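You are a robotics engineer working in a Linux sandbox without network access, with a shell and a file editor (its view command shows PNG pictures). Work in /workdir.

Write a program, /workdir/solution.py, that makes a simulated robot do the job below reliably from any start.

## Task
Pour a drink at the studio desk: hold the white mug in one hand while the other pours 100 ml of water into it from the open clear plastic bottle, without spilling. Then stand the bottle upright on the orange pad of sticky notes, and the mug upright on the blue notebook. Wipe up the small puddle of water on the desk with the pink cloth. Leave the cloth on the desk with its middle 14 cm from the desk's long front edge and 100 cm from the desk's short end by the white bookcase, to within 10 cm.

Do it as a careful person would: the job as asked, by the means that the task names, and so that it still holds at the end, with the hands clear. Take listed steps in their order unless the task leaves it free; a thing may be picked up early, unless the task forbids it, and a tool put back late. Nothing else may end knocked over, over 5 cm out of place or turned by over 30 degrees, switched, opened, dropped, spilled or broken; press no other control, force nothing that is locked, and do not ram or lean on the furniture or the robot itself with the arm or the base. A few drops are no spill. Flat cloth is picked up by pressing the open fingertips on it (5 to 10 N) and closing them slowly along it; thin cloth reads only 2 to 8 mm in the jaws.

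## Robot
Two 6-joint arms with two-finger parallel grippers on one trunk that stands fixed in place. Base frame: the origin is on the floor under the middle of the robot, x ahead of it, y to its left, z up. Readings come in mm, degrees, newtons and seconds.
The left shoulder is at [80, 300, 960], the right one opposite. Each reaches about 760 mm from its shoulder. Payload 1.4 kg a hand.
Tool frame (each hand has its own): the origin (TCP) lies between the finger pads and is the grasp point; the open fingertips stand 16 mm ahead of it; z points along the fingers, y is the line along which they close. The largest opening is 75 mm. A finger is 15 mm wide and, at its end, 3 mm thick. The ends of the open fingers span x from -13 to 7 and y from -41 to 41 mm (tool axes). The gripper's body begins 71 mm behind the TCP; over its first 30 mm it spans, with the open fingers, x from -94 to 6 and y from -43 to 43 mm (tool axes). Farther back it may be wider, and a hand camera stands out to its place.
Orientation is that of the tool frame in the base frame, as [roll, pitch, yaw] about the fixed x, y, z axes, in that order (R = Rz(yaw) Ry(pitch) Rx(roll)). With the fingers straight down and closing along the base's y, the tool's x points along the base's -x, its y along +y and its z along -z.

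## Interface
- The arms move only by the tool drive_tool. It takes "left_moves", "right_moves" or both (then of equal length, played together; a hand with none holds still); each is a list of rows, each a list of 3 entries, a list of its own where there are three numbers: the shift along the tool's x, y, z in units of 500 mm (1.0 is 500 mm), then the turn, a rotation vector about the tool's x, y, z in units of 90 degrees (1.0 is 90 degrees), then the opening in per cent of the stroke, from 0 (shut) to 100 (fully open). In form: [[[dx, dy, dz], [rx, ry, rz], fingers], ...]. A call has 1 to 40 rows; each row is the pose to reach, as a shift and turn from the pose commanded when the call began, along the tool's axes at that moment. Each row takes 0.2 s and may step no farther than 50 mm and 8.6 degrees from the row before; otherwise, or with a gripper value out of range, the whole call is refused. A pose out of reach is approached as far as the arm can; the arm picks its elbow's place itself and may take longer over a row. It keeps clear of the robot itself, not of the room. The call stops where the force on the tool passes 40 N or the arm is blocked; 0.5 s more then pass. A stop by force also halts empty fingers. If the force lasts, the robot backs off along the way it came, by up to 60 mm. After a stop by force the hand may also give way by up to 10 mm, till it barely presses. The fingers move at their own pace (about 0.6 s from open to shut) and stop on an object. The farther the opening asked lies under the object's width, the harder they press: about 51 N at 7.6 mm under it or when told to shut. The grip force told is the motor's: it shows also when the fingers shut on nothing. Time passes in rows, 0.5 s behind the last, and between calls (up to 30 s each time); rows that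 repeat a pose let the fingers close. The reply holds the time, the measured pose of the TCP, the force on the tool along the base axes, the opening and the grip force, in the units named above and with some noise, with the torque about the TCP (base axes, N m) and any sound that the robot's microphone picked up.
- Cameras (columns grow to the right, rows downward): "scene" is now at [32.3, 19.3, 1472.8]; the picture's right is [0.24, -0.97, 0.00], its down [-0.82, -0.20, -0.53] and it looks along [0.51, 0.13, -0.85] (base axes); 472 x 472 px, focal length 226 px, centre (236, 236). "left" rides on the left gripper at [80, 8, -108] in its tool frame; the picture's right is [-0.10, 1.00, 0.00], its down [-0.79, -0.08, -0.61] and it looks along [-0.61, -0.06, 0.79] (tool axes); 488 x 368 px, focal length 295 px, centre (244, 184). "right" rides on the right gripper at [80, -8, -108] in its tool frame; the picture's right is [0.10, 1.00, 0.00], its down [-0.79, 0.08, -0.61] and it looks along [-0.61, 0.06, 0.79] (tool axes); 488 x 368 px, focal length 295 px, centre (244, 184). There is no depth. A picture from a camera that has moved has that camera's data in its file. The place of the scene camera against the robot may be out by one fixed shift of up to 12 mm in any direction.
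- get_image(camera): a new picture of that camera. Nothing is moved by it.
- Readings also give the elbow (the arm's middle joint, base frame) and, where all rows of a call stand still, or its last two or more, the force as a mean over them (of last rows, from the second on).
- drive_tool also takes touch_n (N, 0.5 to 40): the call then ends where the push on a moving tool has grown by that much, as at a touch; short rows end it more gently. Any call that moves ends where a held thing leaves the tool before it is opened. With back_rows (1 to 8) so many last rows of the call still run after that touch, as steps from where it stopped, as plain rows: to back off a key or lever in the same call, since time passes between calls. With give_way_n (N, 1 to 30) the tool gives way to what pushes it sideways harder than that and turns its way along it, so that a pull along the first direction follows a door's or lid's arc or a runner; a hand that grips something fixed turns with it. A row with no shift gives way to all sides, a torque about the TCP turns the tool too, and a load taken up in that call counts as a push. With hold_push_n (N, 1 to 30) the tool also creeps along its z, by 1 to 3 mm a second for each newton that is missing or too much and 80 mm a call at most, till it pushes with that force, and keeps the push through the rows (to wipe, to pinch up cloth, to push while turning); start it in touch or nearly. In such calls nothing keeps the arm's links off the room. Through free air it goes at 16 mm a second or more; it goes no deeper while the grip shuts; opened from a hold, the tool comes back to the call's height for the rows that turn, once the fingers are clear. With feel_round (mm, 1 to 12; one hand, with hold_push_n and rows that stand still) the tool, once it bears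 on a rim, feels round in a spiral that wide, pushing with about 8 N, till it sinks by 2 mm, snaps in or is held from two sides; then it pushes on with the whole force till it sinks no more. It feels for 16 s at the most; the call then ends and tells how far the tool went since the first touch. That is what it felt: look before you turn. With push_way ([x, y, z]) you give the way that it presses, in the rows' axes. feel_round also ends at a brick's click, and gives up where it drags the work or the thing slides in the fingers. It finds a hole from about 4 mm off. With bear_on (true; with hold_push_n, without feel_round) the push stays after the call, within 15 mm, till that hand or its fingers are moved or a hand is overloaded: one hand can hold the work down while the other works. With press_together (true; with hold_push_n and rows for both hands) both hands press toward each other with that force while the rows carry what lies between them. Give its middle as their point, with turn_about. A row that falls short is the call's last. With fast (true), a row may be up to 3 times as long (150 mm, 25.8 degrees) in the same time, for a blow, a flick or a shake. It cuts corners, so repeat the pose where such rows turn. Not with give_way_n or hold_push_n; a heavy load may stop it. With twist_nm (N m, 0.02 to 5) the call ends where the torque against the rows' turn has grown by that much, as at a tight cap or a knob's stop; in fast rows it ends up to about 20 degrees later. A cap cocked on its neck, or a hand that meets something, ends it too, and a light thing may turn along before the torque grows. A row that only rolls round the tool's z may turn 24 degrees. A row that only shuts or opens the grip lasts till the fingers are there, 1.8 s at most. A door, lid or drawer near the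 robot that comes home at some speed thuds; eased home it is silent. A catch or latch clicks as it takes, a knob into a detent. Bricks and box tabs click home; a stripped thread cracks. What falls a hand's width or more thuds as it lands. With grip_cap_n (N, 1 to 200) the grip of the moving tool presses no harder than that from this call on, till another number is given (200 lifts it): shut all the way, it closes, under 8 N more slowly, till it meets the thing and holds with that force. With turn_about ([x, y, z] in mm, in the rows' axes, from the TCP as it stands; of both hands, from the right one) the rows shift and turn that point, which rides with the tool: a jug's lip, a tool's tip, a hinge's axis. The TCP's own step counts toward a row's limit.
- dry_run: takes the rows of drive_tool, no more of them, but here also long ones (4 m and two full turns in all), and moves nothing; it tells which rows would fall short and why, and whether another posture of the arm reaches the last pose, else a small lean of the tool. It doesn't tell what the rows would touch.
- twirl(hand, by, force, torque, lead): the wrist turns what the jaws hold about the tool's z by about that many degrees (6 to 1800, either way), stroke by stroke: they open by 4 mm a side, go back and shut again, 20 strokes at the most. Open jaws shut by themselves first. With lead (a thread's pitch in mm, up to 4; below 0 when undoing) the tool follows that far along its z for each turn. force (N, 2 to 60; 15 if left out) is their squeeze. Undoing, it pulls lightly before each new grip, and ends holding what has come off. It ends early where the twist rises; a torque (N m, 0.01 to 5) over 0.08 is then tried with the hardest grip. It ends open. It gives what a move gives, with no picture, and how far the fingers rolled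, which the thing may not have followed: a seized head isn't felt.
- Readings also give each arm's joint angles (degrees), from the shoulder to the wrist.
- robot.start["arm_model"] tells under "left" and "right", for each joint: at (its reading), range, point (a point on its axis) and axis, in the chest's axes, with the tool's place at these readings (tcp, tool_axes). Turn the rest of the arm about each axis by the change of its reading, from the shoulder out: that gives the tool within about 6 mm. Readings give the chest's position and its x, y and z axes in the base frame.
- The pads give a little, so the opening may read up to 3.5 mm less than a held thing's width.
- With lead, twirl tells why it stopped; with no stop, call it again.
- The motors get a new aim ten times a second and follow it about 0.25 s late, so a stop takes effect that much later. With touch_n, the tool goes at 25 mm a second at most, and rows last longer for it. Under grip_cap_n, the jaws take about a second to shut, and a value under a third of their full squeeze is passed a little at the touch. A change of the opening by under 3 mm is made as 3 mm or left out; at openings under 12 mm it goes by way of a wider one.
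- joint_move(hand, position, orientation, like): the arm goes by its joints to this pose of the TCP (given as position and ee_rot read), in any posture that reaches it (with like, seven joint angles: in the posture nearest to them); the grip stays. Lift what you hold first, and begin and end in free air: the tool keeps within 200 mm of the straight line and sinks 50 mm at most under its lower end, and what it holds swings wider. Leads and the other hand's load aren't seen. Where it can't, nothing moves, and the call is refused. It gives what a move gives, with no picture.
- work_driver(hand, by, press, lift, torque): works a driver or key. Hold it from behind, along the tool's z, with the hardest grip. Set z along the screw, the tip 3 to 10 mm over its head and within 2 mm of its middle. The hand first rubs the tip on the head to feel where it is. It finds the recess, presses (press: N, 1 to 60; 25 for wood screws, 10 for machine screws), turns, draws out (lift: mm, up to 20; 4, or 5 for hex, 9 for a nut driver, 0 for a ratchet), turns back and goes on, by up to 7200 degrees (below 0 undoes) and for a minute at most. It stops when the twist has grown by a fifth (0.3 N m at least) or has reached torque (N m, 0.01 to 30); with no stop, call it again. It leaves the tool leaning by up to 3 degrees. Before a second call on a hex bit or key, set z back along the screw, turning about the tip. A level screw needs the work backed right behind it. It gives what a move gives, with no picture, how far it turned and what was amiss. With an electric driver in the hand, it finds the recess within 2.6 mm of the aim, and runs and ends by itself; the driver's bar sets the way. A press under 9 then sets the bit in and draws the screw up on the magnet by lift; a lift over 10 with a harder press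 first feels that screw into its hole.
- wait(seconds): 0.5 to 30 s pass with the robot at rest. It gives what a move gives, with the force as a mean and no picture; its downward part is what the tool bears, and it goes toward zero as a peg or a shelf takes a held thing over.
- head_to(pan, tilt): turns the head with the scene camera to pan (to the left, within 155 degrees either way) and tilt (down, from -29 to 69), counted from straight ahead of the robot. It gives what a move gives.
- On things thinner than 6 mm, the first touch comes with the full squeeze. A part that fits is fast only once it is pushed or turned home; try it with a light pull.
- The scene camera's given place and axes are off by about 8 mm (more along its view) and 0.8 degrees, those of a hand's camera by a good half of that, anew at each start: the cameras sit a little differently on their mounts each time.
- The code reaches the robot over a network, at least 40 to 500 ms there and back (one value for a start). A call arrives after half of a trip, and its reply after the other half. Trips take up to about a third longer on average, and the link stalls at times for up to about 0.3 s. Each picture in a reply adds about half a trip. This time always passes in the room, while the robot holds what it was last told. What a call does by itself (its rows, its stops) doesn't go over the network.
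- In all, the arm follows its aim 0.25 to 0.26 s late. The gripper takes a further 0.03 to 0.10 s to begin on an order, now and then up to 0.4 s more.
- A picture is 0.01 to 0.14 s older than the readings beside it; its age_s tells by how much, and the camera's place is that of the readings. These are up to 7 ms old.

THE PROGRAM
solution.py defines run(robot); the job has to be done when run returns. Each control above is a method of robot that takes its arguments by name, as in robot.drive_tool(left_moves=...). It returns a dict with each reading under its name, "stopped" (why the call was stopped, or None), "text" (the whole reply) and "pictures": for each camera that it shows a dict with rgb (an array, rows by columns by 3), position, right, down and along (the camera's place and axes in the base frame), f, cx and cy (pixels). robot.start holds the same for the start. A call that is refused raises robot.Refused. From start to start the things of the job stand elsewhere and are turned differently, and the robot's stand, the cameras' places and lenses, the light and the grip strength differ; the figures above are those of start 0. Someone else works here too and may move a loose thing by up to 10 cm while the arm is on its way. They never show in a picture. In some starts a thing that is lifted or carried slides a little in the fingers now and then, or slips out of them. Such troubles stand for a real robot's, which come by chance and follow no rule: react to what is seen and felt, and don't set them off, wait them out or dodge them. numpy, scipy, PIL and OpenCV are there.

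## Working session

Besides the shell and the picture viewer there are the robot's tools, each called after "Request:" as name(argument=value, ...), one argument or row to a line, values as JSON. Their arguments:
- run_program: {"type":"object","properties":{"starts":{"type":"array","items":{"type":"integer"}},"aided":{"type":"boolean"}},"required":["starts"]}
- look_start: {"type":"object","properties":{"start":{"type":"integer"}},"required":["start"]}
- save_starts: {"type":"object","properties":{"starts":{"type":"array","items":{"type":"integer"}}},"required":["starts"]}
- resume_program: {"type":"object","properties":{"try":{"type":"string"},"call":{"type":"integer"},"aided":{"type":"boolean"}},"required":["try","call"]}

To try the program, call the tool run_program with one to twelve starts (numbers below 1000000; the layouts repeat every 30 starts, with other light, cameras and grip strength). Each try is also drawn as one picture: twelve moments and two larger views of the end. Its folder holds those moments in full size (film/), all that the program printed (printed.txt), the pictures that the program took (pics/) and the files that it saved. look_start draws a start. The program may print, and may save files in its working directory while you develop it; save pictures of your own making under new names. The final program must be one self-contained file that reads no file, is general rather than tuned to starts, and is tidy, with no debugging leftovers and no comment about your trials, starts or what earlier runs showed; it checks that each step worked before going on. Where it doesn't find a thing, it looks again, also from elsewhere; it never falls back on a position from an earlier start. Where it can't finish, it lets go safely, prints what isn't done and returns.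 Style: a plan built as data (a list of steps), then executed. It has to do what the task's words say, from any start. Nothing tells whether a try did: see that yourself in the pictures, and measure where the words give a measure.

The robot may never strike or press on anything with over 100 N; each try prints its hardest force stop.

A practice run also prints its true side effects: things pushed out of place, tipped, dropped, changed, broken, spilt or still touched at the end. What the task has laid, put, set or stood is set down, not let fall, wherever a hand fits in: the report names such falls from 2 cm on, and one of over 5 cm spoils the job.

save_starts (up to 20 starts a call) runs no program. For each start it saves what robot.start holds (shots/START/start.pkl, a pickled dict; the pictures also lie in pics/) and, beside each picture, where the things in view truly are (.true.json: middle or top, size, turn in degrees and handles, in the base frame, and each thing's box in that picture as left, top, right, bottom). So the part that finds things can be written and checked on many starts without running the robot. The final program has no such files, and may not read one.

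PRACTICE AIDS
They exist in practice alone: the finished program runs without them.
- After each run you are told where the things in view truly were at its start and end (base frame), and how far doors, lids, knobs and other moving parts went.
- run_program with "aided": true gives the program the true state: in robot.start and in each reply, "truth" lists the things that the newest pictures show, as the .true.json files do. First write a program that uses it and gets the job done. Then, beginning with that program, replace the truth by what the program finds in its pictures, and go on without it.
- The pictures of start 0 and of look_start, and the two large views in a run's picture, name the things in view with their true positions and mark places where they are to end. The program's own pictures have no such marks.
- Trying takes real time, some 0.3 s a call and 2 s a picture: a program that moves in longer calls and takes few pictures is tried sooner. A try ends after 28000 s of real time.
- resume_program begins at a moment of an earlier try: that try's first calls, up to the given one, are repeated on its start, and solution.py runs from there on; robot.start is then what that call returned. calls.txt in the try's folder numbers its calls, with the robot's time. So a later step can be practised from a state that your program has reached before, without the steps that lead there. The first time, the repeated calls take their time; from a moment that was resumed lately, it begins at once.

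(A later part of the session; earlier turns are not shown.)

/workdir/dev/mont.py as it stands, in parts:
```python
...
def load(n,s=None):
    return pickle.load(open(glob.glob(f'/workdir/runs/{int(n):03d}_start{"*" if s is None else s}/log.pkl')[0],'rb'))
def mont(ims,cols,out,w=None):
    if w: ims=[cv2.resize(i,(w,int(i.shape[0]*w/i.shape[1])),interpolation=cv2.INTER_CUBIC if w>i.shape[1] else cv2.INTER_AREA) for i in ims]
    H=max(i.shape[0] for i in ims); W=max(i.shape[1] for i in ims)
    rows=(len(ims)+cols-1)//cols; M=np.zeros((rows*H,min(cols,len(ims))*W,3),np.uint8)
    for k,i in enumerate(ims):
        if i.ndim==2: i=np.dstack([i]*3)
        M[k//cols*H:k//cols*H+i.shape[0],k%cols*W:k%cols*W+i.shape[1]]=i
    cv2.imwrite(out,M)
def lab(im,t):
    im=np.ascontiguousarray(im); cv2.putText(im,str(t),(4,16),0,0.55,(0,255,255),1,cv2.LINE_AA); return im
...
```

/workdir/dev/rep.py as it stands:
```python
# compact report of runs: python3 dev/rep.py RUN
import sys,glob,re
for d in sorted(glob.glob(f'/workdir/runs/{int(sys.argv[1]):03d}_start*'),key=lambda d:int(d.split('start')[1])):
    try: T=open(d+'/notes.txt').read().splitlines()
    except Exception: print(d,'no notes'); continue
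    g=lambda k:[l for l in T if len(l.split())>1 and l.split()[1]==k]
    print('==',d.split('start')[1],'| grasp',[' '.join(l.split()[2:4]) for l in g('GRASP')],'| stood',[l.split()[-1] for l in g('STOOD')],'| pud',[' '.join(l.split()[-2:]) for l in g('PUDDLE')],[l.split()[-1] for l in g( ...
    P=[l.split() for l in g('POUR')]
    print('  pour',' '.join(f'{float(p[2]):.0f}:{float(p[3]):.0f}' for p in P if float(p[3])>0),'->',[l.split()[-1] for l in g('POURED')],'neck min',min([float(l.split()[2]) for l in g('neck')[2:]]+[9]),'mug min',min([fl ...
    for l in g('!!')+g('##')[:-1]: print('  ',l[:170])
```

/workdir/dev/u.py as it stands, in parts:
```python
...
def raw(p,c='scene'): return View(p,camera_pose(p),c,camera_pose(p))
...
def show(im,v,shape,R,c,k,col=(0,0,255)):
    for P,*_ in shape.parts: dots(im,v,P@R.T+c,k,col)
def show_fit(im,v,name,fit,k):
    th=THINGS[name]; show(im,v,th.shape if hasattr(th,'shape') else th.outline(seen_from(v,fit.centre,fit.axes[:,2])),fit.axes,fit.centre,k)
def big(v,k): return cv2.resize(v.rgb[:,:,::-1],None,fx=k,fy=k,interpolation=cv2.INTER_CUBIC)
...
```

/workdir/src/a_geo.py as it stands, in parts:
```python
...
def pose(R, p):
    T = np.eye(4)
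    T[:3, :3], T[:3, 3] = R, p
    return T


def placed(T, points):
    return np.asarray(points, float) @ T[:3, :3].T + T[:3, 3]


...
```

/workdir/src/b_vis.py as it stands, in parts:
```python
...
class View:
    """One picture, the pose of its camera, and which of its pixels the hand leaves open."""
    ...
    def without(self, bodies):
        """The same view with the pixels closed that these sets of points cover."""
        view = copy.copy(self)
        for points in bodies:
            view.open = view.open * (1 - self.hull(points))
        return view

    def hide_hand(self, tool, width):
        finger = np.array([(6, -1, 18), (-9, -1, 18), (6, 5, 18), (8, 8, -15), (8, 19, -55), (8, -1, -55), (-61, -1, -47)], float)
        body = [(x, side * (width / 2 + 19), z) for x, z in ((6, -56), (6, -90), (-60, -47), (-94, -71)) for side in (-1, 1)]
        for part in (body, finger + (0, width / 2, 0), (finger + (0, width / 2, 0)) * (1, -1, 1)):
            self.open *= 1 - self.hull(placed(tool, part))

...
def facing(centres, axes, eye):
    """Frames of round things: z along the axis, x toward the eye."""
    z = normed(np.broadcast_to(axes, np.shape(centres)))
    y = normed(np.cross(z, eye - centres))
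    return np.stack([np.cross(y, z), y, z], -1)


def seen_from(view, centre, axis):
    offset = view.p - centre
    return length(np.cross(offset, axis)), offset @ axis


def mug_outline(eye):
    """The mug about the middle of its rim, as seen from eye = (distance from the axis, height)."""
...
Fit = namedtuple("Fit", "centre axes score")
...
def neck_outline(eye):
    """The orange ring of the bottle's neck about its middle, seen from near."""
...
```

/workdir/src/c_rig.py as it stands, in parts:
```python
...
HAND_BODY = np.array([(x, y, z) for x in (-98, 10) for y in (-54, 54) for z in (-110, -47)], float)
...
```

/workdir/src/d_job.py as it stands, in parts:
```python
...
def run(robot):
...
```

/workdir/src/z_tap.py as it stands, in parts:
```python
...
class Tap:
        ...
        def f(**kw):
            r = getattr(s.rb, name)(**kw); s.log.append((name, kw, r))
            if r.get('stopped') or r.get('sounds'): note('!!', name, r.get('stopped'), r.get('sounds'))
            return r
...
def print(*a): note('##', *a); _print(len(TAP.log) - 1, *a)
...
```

Request:
run_program(
  starts=[11,20,5,7],
  aided=true,
)

```text
start 11: the program ran to its end; ended at 298 s after 206 calls; force stops 0; side effects: none; picture: runs/013_start11/film.png
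truly, at the start (base frame, mm): mug middle [400.0, 91.0, 797.0], turned 47.0 degrees; water bottle middle [547.0, 52.0, 856.0], turned 125.0 degrees; sticky notes middle [594.0, -33.0, 755.0], turned -53.0 degrees; blue notebook middle [343.0, 260.0, 758.0], turned -50.0 degrees; desk side leaf top [750.0, -127.0, 750.0], turned -45.0 degrees; notebook cover middle [343.0, 260.0, 767.0], turned to -0.0 degrees (shut 0.0, open 178.0); ratchet screwdriver middle [259.0, 504.0, 768.0], turned -123.0 degrees; bit case lid middle [255.0, 587.0, 763.0], turned to -0.0 degrees (shut 0.0, open 150.0); battery charger middle [735.0, 198.0, 765.0], turned -45.0 degrees; lid middle [693.0, 99.0, 756.0], turned -45.0 degrees; marker pen middle [792.0, 368.0, 759.0], turned 43.0 degrees; controller plug middle [273.0, 702.0, 856.0], turned 44.0 degrees; twelfth encoder knob middle [210.0, 683.0, 842.0], turned to -0.0 degrees (shut -140.0, open 140.0); rechargeable cell middle [766.0, 118.0, 757.0], turned -59.0 degrees; fourth encoder knob middle [243.0, 714.0, 870.0], turned to -0.0 degrees (shut -140.0, open 140.0)
truly, at the end (base frame, mm): mug middle [396.0, 96.0, 797.0], turned 60.0 degrees; water bottle middle [548.0, 54.0, 856.0], turned 128.0 degrees; sticky notes middle [594.0, -33.0, 755.0], turned -53.0 degrees; blue notebook middle [343.0, 260.0, 758.0], turned -50.0 degrees; pink microfibre cloth middle [481.0, 700.0, 756.0], its own corners [[393.0, 629.0, 752.0], [403.0, 625.0, 754.0], [404.0, 625.0, 757.0], [399.0, 639.0, 763.0]], 28% lying open; desk side leaf top [750.0, -127.0, 750.0], turned -45.0 degrees; ratchet screwdriver middle [259.0, 504.0, 768.0], turned -123.0 degrees; notebook cover middle [343.0, 260.0, 767.0], turned to -0.0 degrees (shut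 0.0, open 178.0); bit case lid middle [255.0, 587.0, 763.0], turned to -0.0 degrees (shut 0.0, open 150.0); bit case middle [255.0, 587.0, 756.0], turned -72.0 degrees; spare lead plug middle [399.0, 684.0, 753.0], turned 61.0 degrees
truly, parts that move: notebook cover turns from 0 (shut) to 178 (open) degrees: -0 at the start, -0 to -0 on the way, -0 at the end; bit case lid turns from 0 (shut) to 150 (open) degrees: -0 at the start, -0 to -0 on the way, -0 at the end; twelfth encoder knob turns from -140 (shut) to 140 (open) degrees: -0 at the start, -0 to -0 on the way, -0 at the end; fourth encoder knob turns from -140 (shut) to 140 (open) degrees: -0 at the start, -0 to -0 on the way, -0 at the end; seventh encoder knob turns from -140 (shut) to 140 (open) degrees: -0 at the start, -0 to -0 on the way, -0 at the end; third encoder knob turns from -140 (shut) to 140 (open) degrees: -0 at the start, -0 to -0 on the way, -0 at the end; tenth encoder knob turns from -140 (shut) to 140 (open) degrees: -0 at the start, -0 to -0 on the way, -0 at the end; fourteenth encoder knob turns from -140 (shut) to 140 (open) degrees: -0 at the start, -0 to -0 on the way, -0 at the end
65 pour 100 ml into the mug: the bottle's neck is not seen over the mug
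97 pour 100 ml into the mug: the bottle does not pour as it should
111 pour 100 ml into the mug: the bottle's neck is not seen over the mug
137 pour 100 ml into the mug: the bottle does not pour as it should
149 pour 100 ml into the mug: the bottle's neck is not seen over the mug
183 pour 100 ml into the mug: the bottle does not pour as it should
206 Not done: pour 100 ml into the mug; stand the bottle on the pad; stand the mug on the notebook; find the puddle; wipe up the puddle; leave the cloth in its place

start 20: the program ran to its end; ended at 292 s after 157 calls; force stops 0; side effects: none; picture: runs/013_start20/film.png
truly, at the start (base frame, mm): mug middle [483.0, 20.0, 797.0], turned 107.0 degrees; water bottle middle [760.0, -84.0, 856.0], turned 12.0 degrees; sticky notes middle [612.0, -190.0, 755.0], turned -64.0 degrees; blue notebook middle [358.0, 196.0, 758.0], turned 107.0 degrees; pink microfibre cloth middle [516.0, 594.0, 756.0], its own corners [[428.0, 523.0, 752.0], [438.0, 519.0, 754.0], [440.0, 519.0, 757.0], [434.0, 533.0, 763.0]], 28% lying open; desk side leaf top [785.0, -233.0, 750.0], turned -45.0 degrees; notebook cover middle [358.0, 197.0, 767.0], turned to -0.0 degrees (shut 0.0, open 178.0); ratchet screwdriver middle [295.0, 398.0, 768.0], turned -123.0 degrees; bit case lid middle [290.0, 481.0, 763.0], turned to -0.0 degrees (shut 0.0, open 150.0); knob controller middle [234.0, 618.0, 832.0], turned -46.0 degrees; controller stand middle [242.0, 621.0, 820.0], turned -45.0 degrees; battery charger middle [771.0, 92.0, 765.0], turned -45.0 degrees
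truly, at the end (base frame, mm): mug middle [490.0, 21.0, 797.0], turned 67.0 degrees; water bottle middle [763.0, -85.0, 856.0], turned 27.0 degrees; sticky notes middle [605.0, -195.0, 755.0], turned -65.0 degrees; blue notebook middle [358.0, 196.0, 758.0], turned 107.0 degrees; pink microfibre cloth middle [516.0, 594.0, 756.0], its own corners [[428.0, 523.0, 752.0], [438.0, 519.0, 754.0], [440.0, 519.0, 757.0], [434.0, 533.0, 763.0]], 28% lying open; desk side leaf top [785.0, -233.0, 750.0], turned -45.0 degrees; controller plug middle [308.0, 596.0, 856.0], turned 44.0 degrees; bit case lid middle [290.0, 481.0, 763.0], turned to -0.0 degrees (shut 0.0, open 150.0); ratchet screwdriver middle [295.0, 398.0, 768.0], turned -123.0 degrees; bit case middle [290.0, 481.0, 756.0], turned -72.0 degrees; knob controller middle [234.0, 618.0, 832.0], turned -46.0 degrees; controller stand middle [242.0, 621.0, 820.0], turned -45.0 degrees; notebook cover middle [358.0, 197.0, 767.0], turned to -0.0 degrees (shut 0.0, open 178.0)
truly, parts that move: notebook cover turns from 0 (shut) to 178 (open) degrees: -0 at the start, -0 to -0 on the way, -0 at the end; bit case lid turns from 0 (shut) to 150 (open) degrees: -0 at the start, -0 to -0 on the way, -0 at the end; delete key slides from 0 (shut) to 1 (open) mm: -0 at the start, -0 to -0 on the way, -0 at the end; enter key slides from 0 (shut) to 1 (open) mm: -0 at the start, -0 to -0 on the way, -0 at the end; second shift key slides from 0 (shut) to 1 (open) mm: -0 at the start, -0 to -0 on the way, -0 at the end; charger switch slides from 0 (shut) to 10 (open) mm: 0 at the start, 0 to 0 on the way, 0 at the end; fourth encoder knob turns from -140 (shut) to 140 (open) degrees: -0 at the start, -0 to -0 on the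 way, -0 at the end; eighth encoder knob turns from -140 (shut) to 140 (open) degrees: -0 at the start, -0 to -0 on the way, -0 at the end
65 pour 100 ml into the mug: the bottle's neck is not seen over the mug
79 pour 100 ml into the mug: the bottle's neck is not seen over the mug
92 pour 100 ml into the mug: the bottle's neck is not seen over the mug
105 pour 100 ml into the mug: the bottle's neck is not seen over the mug
119 pour 100 ml into the mug: the bottle's neck is not seen over the mug
134 pour 100 ml into the mug: the bottle's neck is not seen over the mug
157 Not done: pour 100 ml into the mug; stand the bottle on the pad; stand the mug on the notebook; find the puddle; wipe up the puddle; leave the cloth in its place

start 5: the program ran to its end; ended at 317 s after 155 calls; force stops 0; side effects: none; picture: runs/013_start5/film.png
truly, at the start (base frame, mm): mug middle [394.0, -42.0, 797.0], turned -141.0 degrees; water bottle middle [581.0, -140.0, 856.0], turned -21.0 degrees; sticky notes middle [725.0, -317.0, 755.0], turned -109.0 degrees; blue notebook middle [289.0, 152.0, 758.0], turned 114.0 degrees; pink microfibre cloth middle [481.0, 558.0, 756.0], its own corners [[393.0, 487.0, 752.0], [403.0, 483.0, 754.0], [404.0, 483.0, 757.0], [399.0, 498.0, 763.0]], 28% lying open; desk side leaf top [750.0, -269.0, 750.0], turned -45.0 degrees; ratchet screwdriver middle [259.0, 363.0, 768.0], turned -123.0 degrees; notebook cover middle [289.0, 152.0, 767.0], turned to -0.0 degrees (shut 0.0, open 178.0); bit case lid middle [255.0, 445.0, 763.0], turned to -0.0 degrees (shut 0.0, open 150.0); bit case middle [255.0, 445.0, 756.0], turned -72.0 degrees; knob controller middle [199.0, 583.0, 832.0], turned -46.0 degrees; controller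 stand middle [207.0, 586.0, 820.0], turned -45.0 degrees; lid middle [693.0, -42.0, 756.0], turned -45.0 degrees; marker pen middle [792.0, 226.0, 759.0], turned 43.0 degrees; battery charger middle [735.0, 57.0, 765.0], turned -45.0 degrees
truly, at the end (base frame, mm): mug middle [399.0, -46.0, 797.0], turned -117.0 degrees; water bottle middle [596.0, -133.0, 856.0], turned -8.0 degrees; sticky notes middle [725.0, -317.0, 755.0], turned -109.0 degrees; blue notebook middle [289.0, 152.0, 758.0], turned 114.0 degrees; pink microfibre cloth middle [481.0, 558.0, 756.0], its own corners [[393.0, 487.0, 752.0], [403.0, 483.0, 754.0], [404.0, 483.0, 757.0], [399.0, 498.0, 763.0]], 28% lying open; desk side leaf top [750.0, -269.0, 750.0], turned -45.0 degrees; controller plug middle [273.0, 561.0, 856.0], turned 44.0 degrees; bit case lid middle [255.0, 445.0, 763.0], turned to -0.0 degrees (shut 0.0, open 150.0); bit case middle [255.0, 445.0, 756.0], turned -72.0 degrees; knob controller middle [199.0, 583.0, 832.0], turned -46.0 degrees; ratchet screwdriver middle [259.0, 363.0, 768.0], turned -123.0 degrees; controller stand middle [207.0, 586.0, 820.0], turned -45.0 degrees; controller cord middle [421.0, 645.0, 778.0]; notebook cover middle [289.0, 152.0, 767.0], turned to -0.0 degrees (shut 0.0, open 178.0)
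truly, parts that move: notebook cover turns from 0 (shut) to 178 (open) degrees: -0 at the start, -0 to -0 on the way, -0 at the end; bit case lid turns from 0 (shut) to 150 (open) degrees: -0 at the start, -0 to -0 on the way, -0 at the end; backslash key slides from 0 (shut) to 1 (open) mm: -0 at the start, -0 to -0 on the way, -0 at the end; delete key slides from 0 (shut) to 1 (open) mm: -0 at the start, -0 to -0 on the way, -0 at the end; enter key slides from 0 (shut) to 1 (open) mm: -0 at the start, -0 to -0 on the way, -0 at the end; charger switch slides from 0 (shut) to 10 (open) mm: 0 at the start, 0 to 0 on the way, 0 at the end; fourth encoder knob turns from -140 (shut) to 140 (open) degrees: -0 at the start, -0 to -0 on the way, -0 at the end; third encoder knob turns from -140 (shut) to 140 (open) degrees: -0 at the start, -0 to -0 on the way, -0 at the end
50 pour 100 ml into the mug: the right arm stopped: stopped in row 11 (right hand): the held thing left the tool; the commanded pose is now the measured one
83 pour 100 ml into the mug: the bottle's neck is not seen over the mug
96 pour 100 ml into the mug: the bottle's neck is not seen over the mug
109 pour 100 ml into the mug: the bottle's neck is not seen over the mug
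123 pour 100 ml into the mug: the bottle's neck is not seen over the mug
136 pour 100 ml into the mug: the bottle's neck is not seen over the mug
155 Not done: pour 100 ml into the mug; stand the bottle on the pad; stand the mug on the notebook; find the puddle; wipe up the puddle; leave the cloth in its place

start 7: the program ran to its end; ended at 696 s after 529 calls; force stops 0; side effects: none; picture: runs/013_start7/film.png
truly, at the start (base frame, mm): mug middle [582.0, 22.0, 797.0], turned -48.0 degrees; water bottle middle [637.0, -88.0, 856.0], turned -36.0 degrees; sticky notes middle [568.0, -217.0, 755.0], turned 47.0 degrees; blue notebook middle [276.0, 116.0, 758.0], turned 68.0 degrees; pink microfibre cloth middle [481.0, 558.0, 756.0], its own corners [[393.0, 487.0, 752.0], [403.0, 483.0, 754.0], [404.0, 483.0, 757.0], [399.0, 498.0, 763.0]], 28% lying open; desk side leaf top [750.0, -269.0, 750.0], turned -45.0 degrees; ratchet screwdriver middle [259.0, 363.0, 768.0], turned -123.0 degrees; bit case lid middle [255.0, 445.0, 763.0], turned to -0.0 degrees (shut 0.0, open 150.0); bit case middle [255.0, 445.0, 756.0], turned -72.0 degrees; notebook cover middle [276.0, 116.0, 767.0], turned to -0.0 degrees (shut 0.0, open 178.0); knob controller middle [199.0, 583.0, 832.0], turned -46.0 degrees; controller stand middle [207.0, 586.0, 820.0], turned -45.0 degrees; lid middle [693.0, -42.0, 756.0], turned -45.0 degrees; marker pen middle [792.0, 226.0, 759.0], turned 43.0 degrees; battery charger middle [735.0, 57.0, 765.0], turned -45.0 degrees; charger switch middle [723.0, 13.0, 775.0], slid to 0.0 (shut 0.0, open 10.0)
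truly, at the end (base frame, mm): mug middle [484.0, 6.0, 797.0], turned -60.0 degrees; water bottle middle [637.0, -89.0, 856.0], turned -19.0 degrees; sticky notes middle [568.0, -217.0, 755.0], turned 47.0 degrees; blue notebook middle [276.0, 116.0, 758.0], turned 68.0 degrees; pink microfibre cloth middle [481.0, 558.0, 756.0], its own corners [[393.0, 487.0, 752.0], [403.0, 483.0, 754.0], [404.0, 483.0, 757.0], [399.0, 498.0, 763.0]], 28% lying open; desk side leaf top [750.0, -269.0, 750.0], turned -45.0 degrees; controller plug middle [273.0, 561.0, 856.0], turned 44.0 degrees; bit case lid middle [255.0, 445.0, 763.0], turned to -0.0 degrees (shut 0.0, open 150.0); bit case middle [255.0, 445.0, 756.0], turned -72.0 degrees; knob controller middle [199.0, 583.0, 832.0], turned -46.0 degrees; ratchet screwdriver middle [259.0, 363.0, 768.0], turned -123.0 degrees; controller stand middle [207.0, 586.0, 820.0], turned -45.0 degrees; controller cord middle [421.0, 645.0, 778.0]; notebook cover middle [276.0, 116.0, 767.0], turned to -0.0 degrees (shut 0.0, open 178.0)
truly, parts that move: bit case lid turns from 0 (shut) to 150 (open) degrees: -0 at the start, -0 to -0 on the way, -0 at the end; notebook cover turns from 0 (shut) to 178 (open) degrees: -0 at the start, -0 to -0 on the way, -0 at the end; charger switch slides from 0 (shut) to 10 (open) mm: 0 at the start, 0 to 0 on the way, 0 at the end; backslash key slides from 0 (shut) to 1 (open) mm: -0 at the start, -0 to -0 on the way, -0 at the end; delete key slides from 0 (shut) to 1 (open) mm: -0 at the start, -0 to -0 on the way, -0 at the end; right key slides from 0 (shut) to 1 (open) mm: -0 at the start, -0 to -0 on the way, -0 at the end; fourth encoder knob turns from -140 (shut) to 140 (open)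 degrees: -0 at the start, -0 to -0 on the way, -0 at the end; eighth encoder knob turns from -140 (shut) to 140 (open) degrees: -0 at the start, -0 to -0 on the way, -0 at the end
147 pour 100 ml into the mug: the bottle does not pour as it should
232 pour 100 ml into the mug: the bottle does not pour as it should
331 pour 100 ml into the mug: the bottle does not pour as it should
401 pour 100 ml into the mug: the bottle does not pour as it should
430 pour 100 ml into the mug: the bottle does not pour as it should
508 pour 100 ml into the mug: the bottle does not pour as it should
529 Not done: pour 100 ml into the mug; stand the bottle on the pad; stand the mug on the notebook; find the puddle; wipe up the puddle; leave the cloth in its place
```

```bash
cd /workdir; python3 dev/rep.py 13
```

```text
== 5 | grasp ['97.4 90'] | stood [] | pud [] [] | laid []
  pour  -> [] neck min 0.26 mug min 0.63 bottle min 0.38
   50 !! drive_tool stopped in row 11 (right hand): the held thing left the tool; the commanded pose is now the measured one None
   50 ## pour 100 ml into the mug: the right arm stopped: stopped in row 11 (right hand): the held thing left the tool; the commanded pose is now the measured one
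   83 ## pour 100 ml into the mug: the bottle's neck is not seen over the mug
   96 ## pour 100 ml into the mug: the bottle's neck is not seen over the mug
   109 ## pour 100 ml into the mug: the bottle's neck is not seen over the mug
   123 ## pour 100 ml into the mug: the bottle's neck is not seen over the mug
   136 ## pour 100 ml into the mug: the bottle's neck is not seen over the mug
== 7 | grasp ['112.06 70', '125.49 90'] | stood [] | pud [] [] | laid []
  pour 90:19 91:43 91:52 92:67 72:71 73:71 73:71 74:71 75:71 75:70 76:71 77:70 78:70 78:70 79:70 80:70 81:70 81:70 82:71 83:71 84:71 84:71 85:70 86:71 86:70 87:71 88:71 89:71 89:71 72:72 73:72 73:72 74:72 75:72 75:72 76:73 77:73 77:72 78:72 79:72 80:72 80:71 81:72 82:72 82:72 83:72 84:72 84:69 85:72 86:71 87:72 87:72 88:69 89:67 90:67 91:71 91:71 92:74 72:76 72:76 73:75 74:75 74:75 75:75 76:75 76:75 77:75 78:75 78:75 79:75 79:75 80:75 81:76 81:75 82:75 82:75 83:75 84:74 72:76 72:76 73:73 74:70 75:70 76:76 72:74 73:74 73:75 74:74 75:75 75:75 76:74 77:74 77:74 78:75 78:75 79:75 80:74 80:75 81:75 82:75 82:74 83:74 84:74 84:74 85:74 85:74 -> [] neck min 0.44 mug min 0.63 bottle min 0.48
   147 ## pour 100 ml into the mug: the bottle does not pour as it should
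   232 ## pour 100 ml into the mug: the bottle does not pour as it should
   331 ## pour 100 ml into the mug: the bottle does not pour as it should
   401 ## pour 100 ml into the mug: the bottle does not pour as it should
   430 ## pour 100 ml into the mug: the bottle does not pour as it should
   508 ## pour 100 ml into the mug: the bottle does not pour as it should
== 11 | grasp ['105.81 90'] | stood [] | pud [] [] | laid []
  pour  -> [] neck min 0.36 mug min 0.65 bottle min 0.45
   65 ## pour 100 ml into the mug: the bottle's neck is not seen over the mug
   97 ## pour 100 ml into the mug: the bottle does not pour as it should
   111 ## pour 100 ml into the mug: the bottle's neck is not seen over the mug
   137 ## pour 100 ml into the mug: the bottle does not pour as it should
   149 ## pour 100 ml into the mug: the bottle's neck is not seen over the mug
   183 ## pour 100 ml into the mug: the bottle does not pour as it should
== 20 | grasp ['155.17 90'] | stood [] | pud [] [] | laid []
  pour  -> [] neck min 0.26 mug min 0.72 bottle min 0.53
   65 ## pour 100 ml into the mug: the bottle's neck is not seen over the mug
   79 ## pour 100 ml into the mug: the bottle's neck is not seen over the mug
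   92 ## pour 100 ml into the mug: the bottle's neck is not seen over the mug
   105 ## pour 100 ml into the mug: the bottle's neck is not seen over the mug
   119 ## pour 100 ml into the mug: the bottle's neck is not seen over the mug
   134 ## pour 100 ml into the mug: the bottle's neck is not seen over the mug
```

```bash
cd /workdir; cat > dev/nk.py <<'E'
exec(open('/workdir/dev/u.py').read())
ims=[]
for arg in sys.argv[1:]:
  rn,sel=arg.split(':'); run=rn.split('.'); L=load(*run); N=pickle.load(open(glob.glob(f'/workdir/runs/{int(run[0]):03d}_start{run[1] if len(run)>1 else "*"}/notes.pkl')[0],'rb'))
  K=[n for n in N if n[1]=='neck']
  for i,tag,d in [K[k] for k in eval(sel)]:
        v=View(L[i][2]['pictures']['left'],d['T'],'left',None); im=np.clip(big(v,2)*1.5,0,255).astype(np.uint8); f=Fit(*d['fit']); show(im,v,neck_outline(seen_from(v,f.centre,f.axes[:,2])),f.axes,f.centre,2)
        M=d['mug']; show(im,v,mug_outline(seen_from(v,M[:3,3],M[:3,2])),facing(M[:3,3],M[:3,2],v.p),M[:3,3],2,(0,255,0))
        ims.append(lab(im[200:736,:600],f"{rn} {i} {f.score:.2f}"))
mont(ims,4,'/workdir/v/m.png',400)
E
python3 dev/nk.py "13.11:[0,2,8]" "13.20:[0,2]" "13.5:[2]" "13.7:[2,22]"; grep -h "neck" runs/013_start20/notes.txt | head -4;  grep -h "neck" runs/013_start11/notes.txt | head -10
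```

```text
61 neck 0.25 [-2.9 17.8 -8.1] 67.73
63 neck 0.3 [ 16.6   0.2 -12.4] 70.28
65 neck 0.29 [14.6 18.5 19.9] 71.78
65 ## pour 100 ml into the mug: the bottle's neck is not seen over the mug
61 neck 0.56 [ 16.9 -10.5 -10.4] 67.97
63 neck 0.41 [-4.7 -4.6  3.1] 70.09
65 neck 0.39 [-4.8 -4.3  3.8] 71.94
65 ## pour 100 ml into the mug: the bottle's neck is not seen over the mug
76 neck 0.65 [-7.8  1.9  4.3] 67.8
79 neck 0.71 [-1.8 -2.7  2.5] 69.62
81 neck 0.67 [-1.1 -2.6  4.2] 72.39
82 neck 0.66 [-1.  -2.6  4.1] 72.39
85 neck 0.64 [-1.  -2.6  4.5] 73.88
88 neck 0.58 [-2.5 -2.2  5.3] 76.23
```

View /workdir/v/m.png

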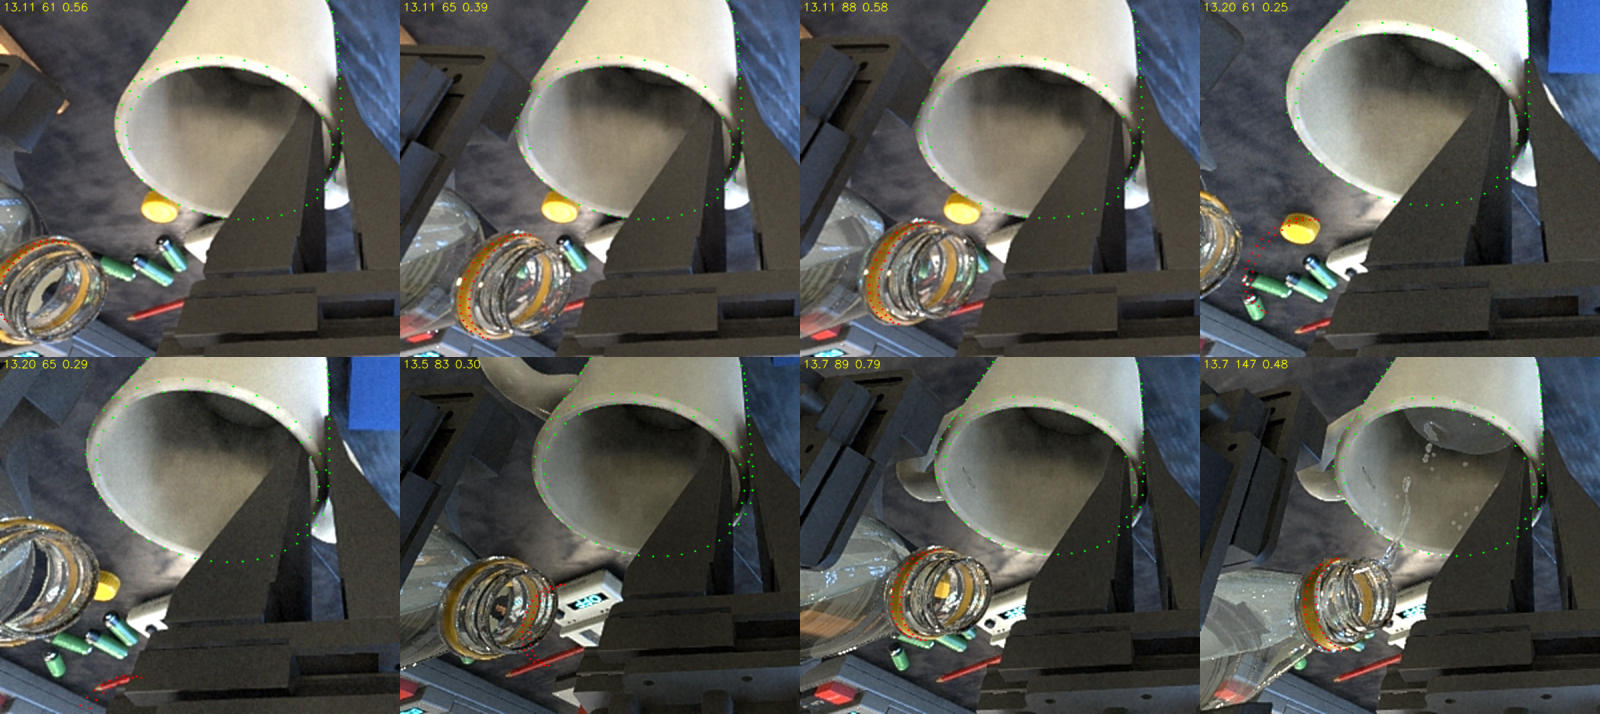

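```bash
cd /workdir; for s in 20 5 11 7; do echo == $s; grep -E "LEARN right|held bottle| at |bottle right" runs/013_start$s/notes.txt | awk '$1>20 || $2=="LEARN"' | head -$([ $s = 5 ] && echo 22 || echo 11) | cut -c1-120; done; cat > /tmp/m.py <<'E'
exec(open('/workdir/dev/u.py').read())
ims=[]
for rn,i in ((11,65),(5,83),(7,147),(20,65)):
    L=load(13,rn); r=[x[2] for x in L[:i] if 'right_position' in x[2]][-1]
    P=lambda h:pose(Rot.from_euler('xyz',r[h+'_ee_rot'],degrees=True).as_matrix(),r[h+'_position'])
    v=raw(L[i][2]['pictures']['left'],'left'); v.hide_hand(P('left'),7); w=v.without([placed(P('right'),HAND_BODY)])
    ims.append((v.rgb[:,:,::-1]*(0.8+0.9*w.open[...,None])+(1-w.open[...,None])*(0,0,50)).clip(0,255).astype(np.uint8))
mont(ims,4,'/workdir/v/m.png',400)
E
python3 /tmp/m.py
```

```text
== 20
11 LEARN right [ 5.7 -0.7 -3.6] 0.56 [-1.1 -1.2  0.1 -0.2 -1.2  3.3 -1.3 -0.4 -7.8]
30 at [ 1.5 -2.1  4.3] 0.87 [-1.4 -0.9 -2.9]
38 bottle right 0.83 [ 2.2  2.9 -3. ] [751.6 -81.5] 
40 bottle right 0.96 [-0.8 -0.6  2.4] [768.2 -84. ] NEW
42 bottle right 0.8 [ 3.2 -2.7  0.6] [769.2 -84.4] 
44 bottle right 0.77 [ 2.9 -4.7  1.8] [767.7 -83.9] 
47 bottle right 0.76 [ 2.5 -0.7  1.7] [767.4 -83.8] 
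49 at [ 1.  -1.4  2.4] 0.6 [-4.6 -3.9  1.3] T[-7.4 -0.2 -0.5] 0/0
51 held bottle 0.53 [105.    0.2  15. ] 2.11 59.5 T[-7.   0.7  0.7] 0/0
53 held bottle 0.55 [104.9   0.4  15.6] 3.41 58.5 T[-9.   0.9 -1.4] 1/0
55 held bottle 0.55 [110.9   0.4   9.8] 2.43 57.7 T[-10.8  -7.6  -1.9] 2/0
== 5
11 LEARN right [-0.7  3.1 -5.6] 0.44 [-0.5  0.1  0.1 -0.   1.4  0.5  0.8  5.  -1.5]
29 at [ 1.7 -1.  -0.5] 0.82 [-0.9 -1.1 -1.2]
38 bottle right 0.65 [ 1.   2.9 -5.2] [ 581.5 -132.5] 
40 bottle right 0.78 [ 0.2 -3.7  2. ] [ 580.5 -133.7] 
42 bottle right 0.54 [5.8 0.4 1.6] [ 580.8 -133.7] 
45 bottle right 0.57 [ 5.5 -1.1  1.5] [ 581.1 -133.8] 
47 at [1.  1.1 2.7] 0.47 [-3.4 -0.8 -2.4] T[-0.1 -6.2 -0.5] 0/0
49 held bottle 0.41 [107.5   1.9  15.3] 2.44 58.6 T[ 1.  -4.1  0.3] 1/0
58 bottle right 0.64 [ 4.1  1.8 -5.6] [ 583.8 -129.7] NEW
60 bottle right 0.74 [-1.2 -1.1  1.2] [ 583.7 -131.5] 
62 bottle right 0.52 [ 1.8 -1.5  1.1] [ 584.5 -132.8] 
64 bottle right 0.53 [ 1.8 -1.2 -0. ] [ 584.9 -133.5] 
66 at [ 1.  -1.1  1.2] 0.44 [-6.5 -3.6 -4.3] T[ 0.1 -5.5 -0.5] 0/0
68 held bottle 0.4 [107.4   4.5  15. ] 3.07 58.3 T[ 0.6 -3.7  0.9] 0/0
71 held bottle 0.41 [107.3   4.4  15.3] 3.16 58.3 T[-0.9 -4.8 -1.6] 1/0
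73 held bottle 0.38 [104.5   2.   23.5] 1.1 58.3 T[-0.5 -5.6 -1.8] 0/0
86 held bottle 0.4 [102.    3.7  27.7] 3.02 58.3 T[-0.6 -5.7 -1.8] 0/0
99 held bottle 0.38 [102.    3.6  27.9] 3.02 58.3 T[-0.3 -6.5 -1.2] 0/0
112 held bottle 0.45 [100.2   2.2  43.4] 4.99 58.0 T[-3.  -6.4 -3.6] 3/0
126 held bottle 0.49 [105.8   2.2  42.5] 6.38 57.1 T[ -5.7 -10.9  -5.5] 7/0
148 held bottle 0.45 [109.6   1.4  39.9] 6.27 56.8 T[ -9.1 -10.   -6.6] 9/1
== 11
11 LEARN right [ 1.8 -3.  -1.6] 0.56 [ 0.4 -0.4  0.1  3.2  1.4 -1.1 12.8  2.6 -6.1]
28 at [ 0.9 -0.3  0. ] 0.84 [ 0.6 -0.5 -1.4]
36 bottle right 0.78 [ 3.4  2.1 -7.3] [538.6  52.2] 
38 bottle right 0.9 [ 6.4  4.6 -1.6] [539.2  52.7] 
40 bottle right 0.67 [7.4 5.5 1.5] [539.3  53.8] 
43 bottle right 0.73 [4.2 3.7 2.2] [539.1  54.7] 
45 at [0.5 0.  1.5] 0.51 [6.3 2.7 1.8] T[ 7.9 -2.7 -0.5] 0/0
47 held bottle 0.45 [105.9   0.2  17.6] 0.54 60.2 T[ 8.3 -0.2  0.9] 0/0
49 held bottle 0.46 [105.7   0.3  17.9] 0.71 60.2 T[ 7.2 -1.8 -1.6] 0/0
52 held bottle 0.46 [105.6  -0.   18. ] 0.82 60.2 T[ 5.5 -1.8  1. ] 0/0
68 held bottle 0.46 [105.3   0.3  19. ] 1.32 60.2 T[ 5.9 -1.9  0.9] 0/0
== 7
11 LEARN right [3.9 1.  0.7] 0.54 [  0.    0.2  -0.5  -2.8  -0.6  -3.1 -14.   -0.1   0.8]
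30 at [ 1.4 -0.3  5.9] 0.78 [ 0.4  2.9 -0.7]
56 at [-0.4  0.2  2.8] 0.9 [ 0.4  2.7 -2.1]
64 bottle right 0.75 [ 3.3  1.6 -7.9] [629.1 -87.5] 
66 bottle right 0.88 [ 9. -0. -6.] [631.2 -87.2] 
68 bottle right 0.69 [ 5.1  3.3 -3.8] [633.5 -86.2] 
71 bottle right 0.67 [ 1.4  1.7 -0.6] [634.2 -85.9] 
73 at [0.5 1.1 3.3] 0.59 [-3.1  1.7 -1.1] T[ 2.8 -2.1 -0.5] 0/0
75 held bottle 0.52 [107.7   3.6  16.5] 1.65 60.3 T[ 3.3 -3.6  0.6] 0/0
77 held bottle 0.56 [107.9   3.5  16.1] 1.49 60.0 T[ 2.2 -3.5 -1.4] 0/0
79 held bottle 0.49 [107.8   3.6  16.3] 1.7 60.0 T[ 1.4 -0.1 -2.3] 0/0
```

View /workdir/v/m.png

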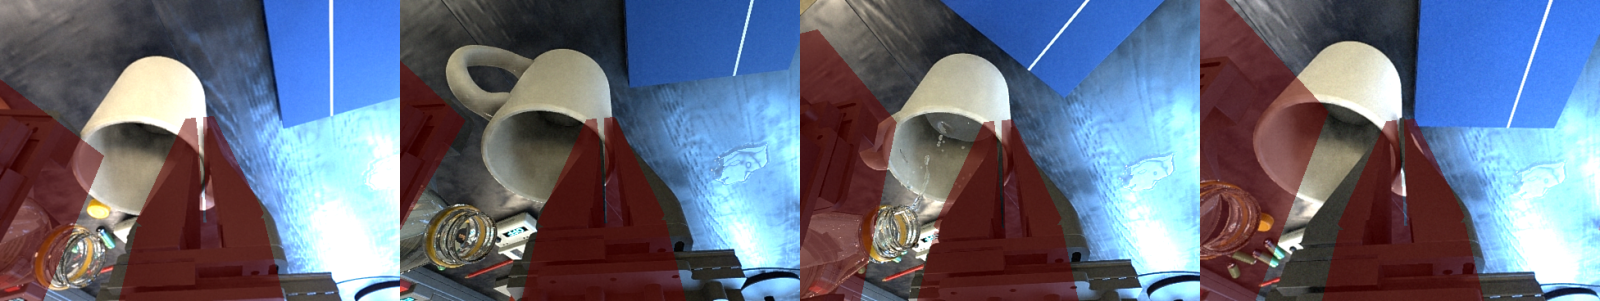

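```bash
cd /workdir; cat > dev/sf.py <<'E'
exec(open('/workdir/dev/u.py').read())
ims=[]
for arg in sys.argv[1:]:
  rn,sel=arg.split(':'); run=rn.split('.'); L=load(*run); N=pickle.load(open(glob.glob(f'/workdir/runs/{int(run[0]):03d}_start{run[1] if len(run)>1 else "*"}/notes.pkl')[0],'rb'))
  for i in eval(sel):
    c=list(L[i][2]['pictures'])[0]; im=None; t=''
    for j,tag,d in N:
      if tag=='sight' and i==j and d['camera']==c:
        v=View(L[i][2]['pictures'][c],d['T'],c,None); im=np.clip(big(v,1.5)*1.2,0,255).astype(np.uint8) if im is None else im; f=Fit(*d['fit']); show_fit(im,v,d['name'],f,1.5); t+=f" {d['name']} {f.score:.2f}"
    ims.append(lab(im if im is not None else big(raw(L[i][2]['pictures'][c]),1.5),f"{rn} {i}{t}"))
mont(ims,4,'/workdir/v/m.png',400)
E
python3 dev/sf.py "13.5:[47,49,68,73,112,148]" "13.20:[49,51,53,55]" "13.11:[47]" "10:[51]"; grep "held bottle" runs/013_start20/notes.txt | tail -n +4 | cut -c1-100;  grep "held bottle" runs/013_start7/notes.txt | tail -n 3 | cut -c1-100; sed -n 49,53p runs/013_start5/calls.txt
```

```text
68 held bottle 0.57 [110.    0.5  11.5] 3.1 57.7 T[-11.6  -6.8  -1.8] 3/0
82 held bottle 0.56 [110.6   0.4  10.5] 2.73 57.7 T[-11.7  -4.7  -1.1] 2/0
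95 held bottle 0.55 [109.9   0.9  11.7] 3.34 57.7 T[-12.6  -5.   -1.5] 2/0
108 held bottle 0.57 [110.1   0.8  11.4] 3.19 57.7 T[-10.5  -7.6  -0.4] 3/0
122 held bottle 0.57 [110.5   0.5  10.7] 2.67 57.7 T[-11.9  -4.5  -1.6] 3/0
150 held bottle 0.59 [110.4   0.7  11. ] 2.83 57.7 T[-10.1  -4.   -3.5] 3/0
404 held bottle 0.49 [107.4   3.2  18.1] 2.04 60.0 T[ 1.1 -0.  -1.3] 1/0
433 held bottle 0.49 [107.4   3.1  18.1] 2.02 60.0 T[ 1.1 -0.1 -1.9] 0/0
521 held bottle 0.48 [109.5   2.1  14.1] 0.5 60.0 T[ 0.5 -1.4  0.1] 1/0
49 112.8 s get_image
50 117.2 s drive_tool
51 120.0 s drive_tool
52 123.4 s drive_tool
53 127.0 s drive_tool
```

View /workdir/v/m.png

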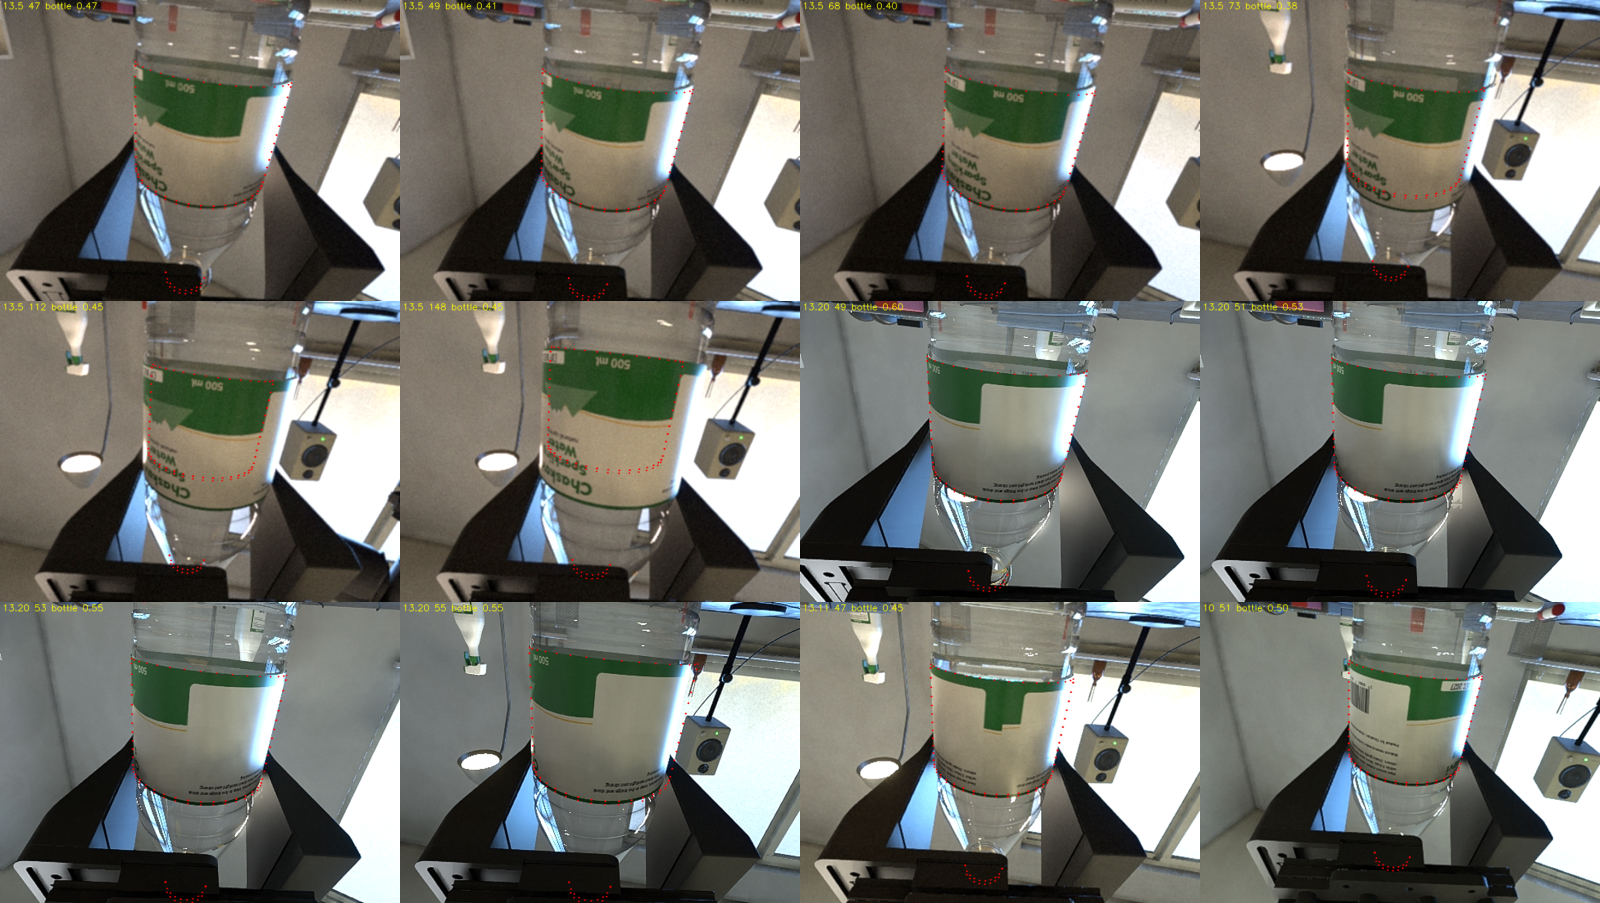

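```bash
cd /workdir; for s in 5 20; do grep "held mug" runs/013_start$s/notes.txt | cut -c1-80 | awk 'NR<4||NR%3==0'; done; python3 - <<'E'
exec(open('/workdir/dev/u.py').read())
for s in (5,20):
  L=load(13,s); last=None;o=[]
  for i,(n,k,r) in enumerate(L):
    if 'right_width' in r and i>44 and (r['right_width']!=last or i<54):
        last=r['right_width']; o.append(f"{i}:{last}/{r['right_grip_force']}N z{r['right_position'][2]:.0f} q7 {r['right_joint angles'][6]:.0f}")
  print(s,' | '.join(o))
print(load(13,5)[50][2]['text'][:300])
E
```

```text
31 held mug 0.72 [-10.2 -34.5  -9.6] 0.83 7.2 T[-0.8  2.7  1.1] 1/0
34 held mug 0.69 [-10.1 -34.2  -9.5] 0.49 7.2 T[-9.1  1.6 -0.9] 1/1
36 held mug 0.65 [-10.1 -34.4  -9.2] 0.24 7.2 T[-5.9  1.6  1.1] 1/1
88 held mug 0.67 [-10.1 -34.3  -9.1] 0.1 7.2 T[-6.6  2.9  2.1] 1/0
128 held mug 0.67 [-11.1 -36.7  -7.1] 1.57 7.2 T[-7.7  1.5  1.8] 1/0
32 held mug 0.8 [ -9.1 -34.6  -6.5] 1.09 7.0 T[1.  3.6 3.2] 1/0
34 held mug 0.78 [ -9.3 -34.8  -6. ] 0.58 7.0 T[-2.  -0.5 -0.1] 2/1
36 held mug 0.79 [ -9.2 -34.8  -6.3] 0.37 7.0 T[ 0.5 -2.8  3.5] 1/1
84 held mug 0.82 [ -9.1 -34.6  -6.1] 0.19 7.0 T[-1.8 -1.5  1.4] 1/0
124 held mug 0.83 [ -9.3 -35.3  -5.6] 0.4 6.8 T[-1.3 -2.   2.6] 1/0
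5 46:75.1/0.0N z867 q7 -1 | 48:58.6/28.4N z865 q7 -1 | 50:40.3/19.5N z922 q7 -1 | 51:74.5/0.1N z922 q7 -1 | 52:74.5/0.0N z896 q7 -1 | 53:74.5/0.0N z879 q7 -2 | 67:58.3/29.2N z865 q7 -1 | 110:58.0/26.6N z901 q7 -4 | 124:57.1/28.5N z902 q7 -4 | 129:56.8/26.3N z896 q7 -70 | 152:61.8/0.3N z875 q7 -5 | 153:74.8/0.1N z865 q7 -5
20 45:74.9/0.0N z859 q7 -4 | 46:74.9/0.0N z857 q7 -4 | 48:74.9/0.0N z859 q7 -4 | 50:59.5/25.5N z859 q7 -4 | 52:58.5/31.1N z896 q7 -4 | 54:57.7/26.0N z896 q7 -7 | 58:58.0/26.3N z897 q7 -73 | 66:57.7/26.7N z895 q7 -7 | 71:58.0/26.9N z894 q7 -73 | 80:57.7/26.7N z895 q7 -7 | 85:58.0/27.0N z895 q7 -73 | 93:57.7/26.3N z897 q7 -7 | 98:58.0/26.4N z894 q7 -72 | 106:57.7/26.4N z897 q7 -7 | 111:58.0/26.6N z892 q7 -72 | 120:57.7/26.9N z896 q7 -7 | 125:58.0/26.3N z896 q7 -72 | 135:57.7/26.7N z896 q7 -7 | 153:58.0/26.8N z864 q7 -9 | 154:74.6/0.0N z852 q7 -9
clock: 117.2
left_position: [272.0, 185.8, 883.3]
left_ee_rot: [178.6, -2.8, -150.2]
left_ft_force: [1.3, -0.6, -3.7]
left_wrist_torque: [0.14, 0.1, 0.04]
left_width: 7.2
left_grip_force: 51.2
left_joint angles: [19.5, 6.0, 0.0, 121.4, 55.4, 88.8, 49.2]
left_elbow: [105.0, 283.9, 1222.9]
right_posit
```

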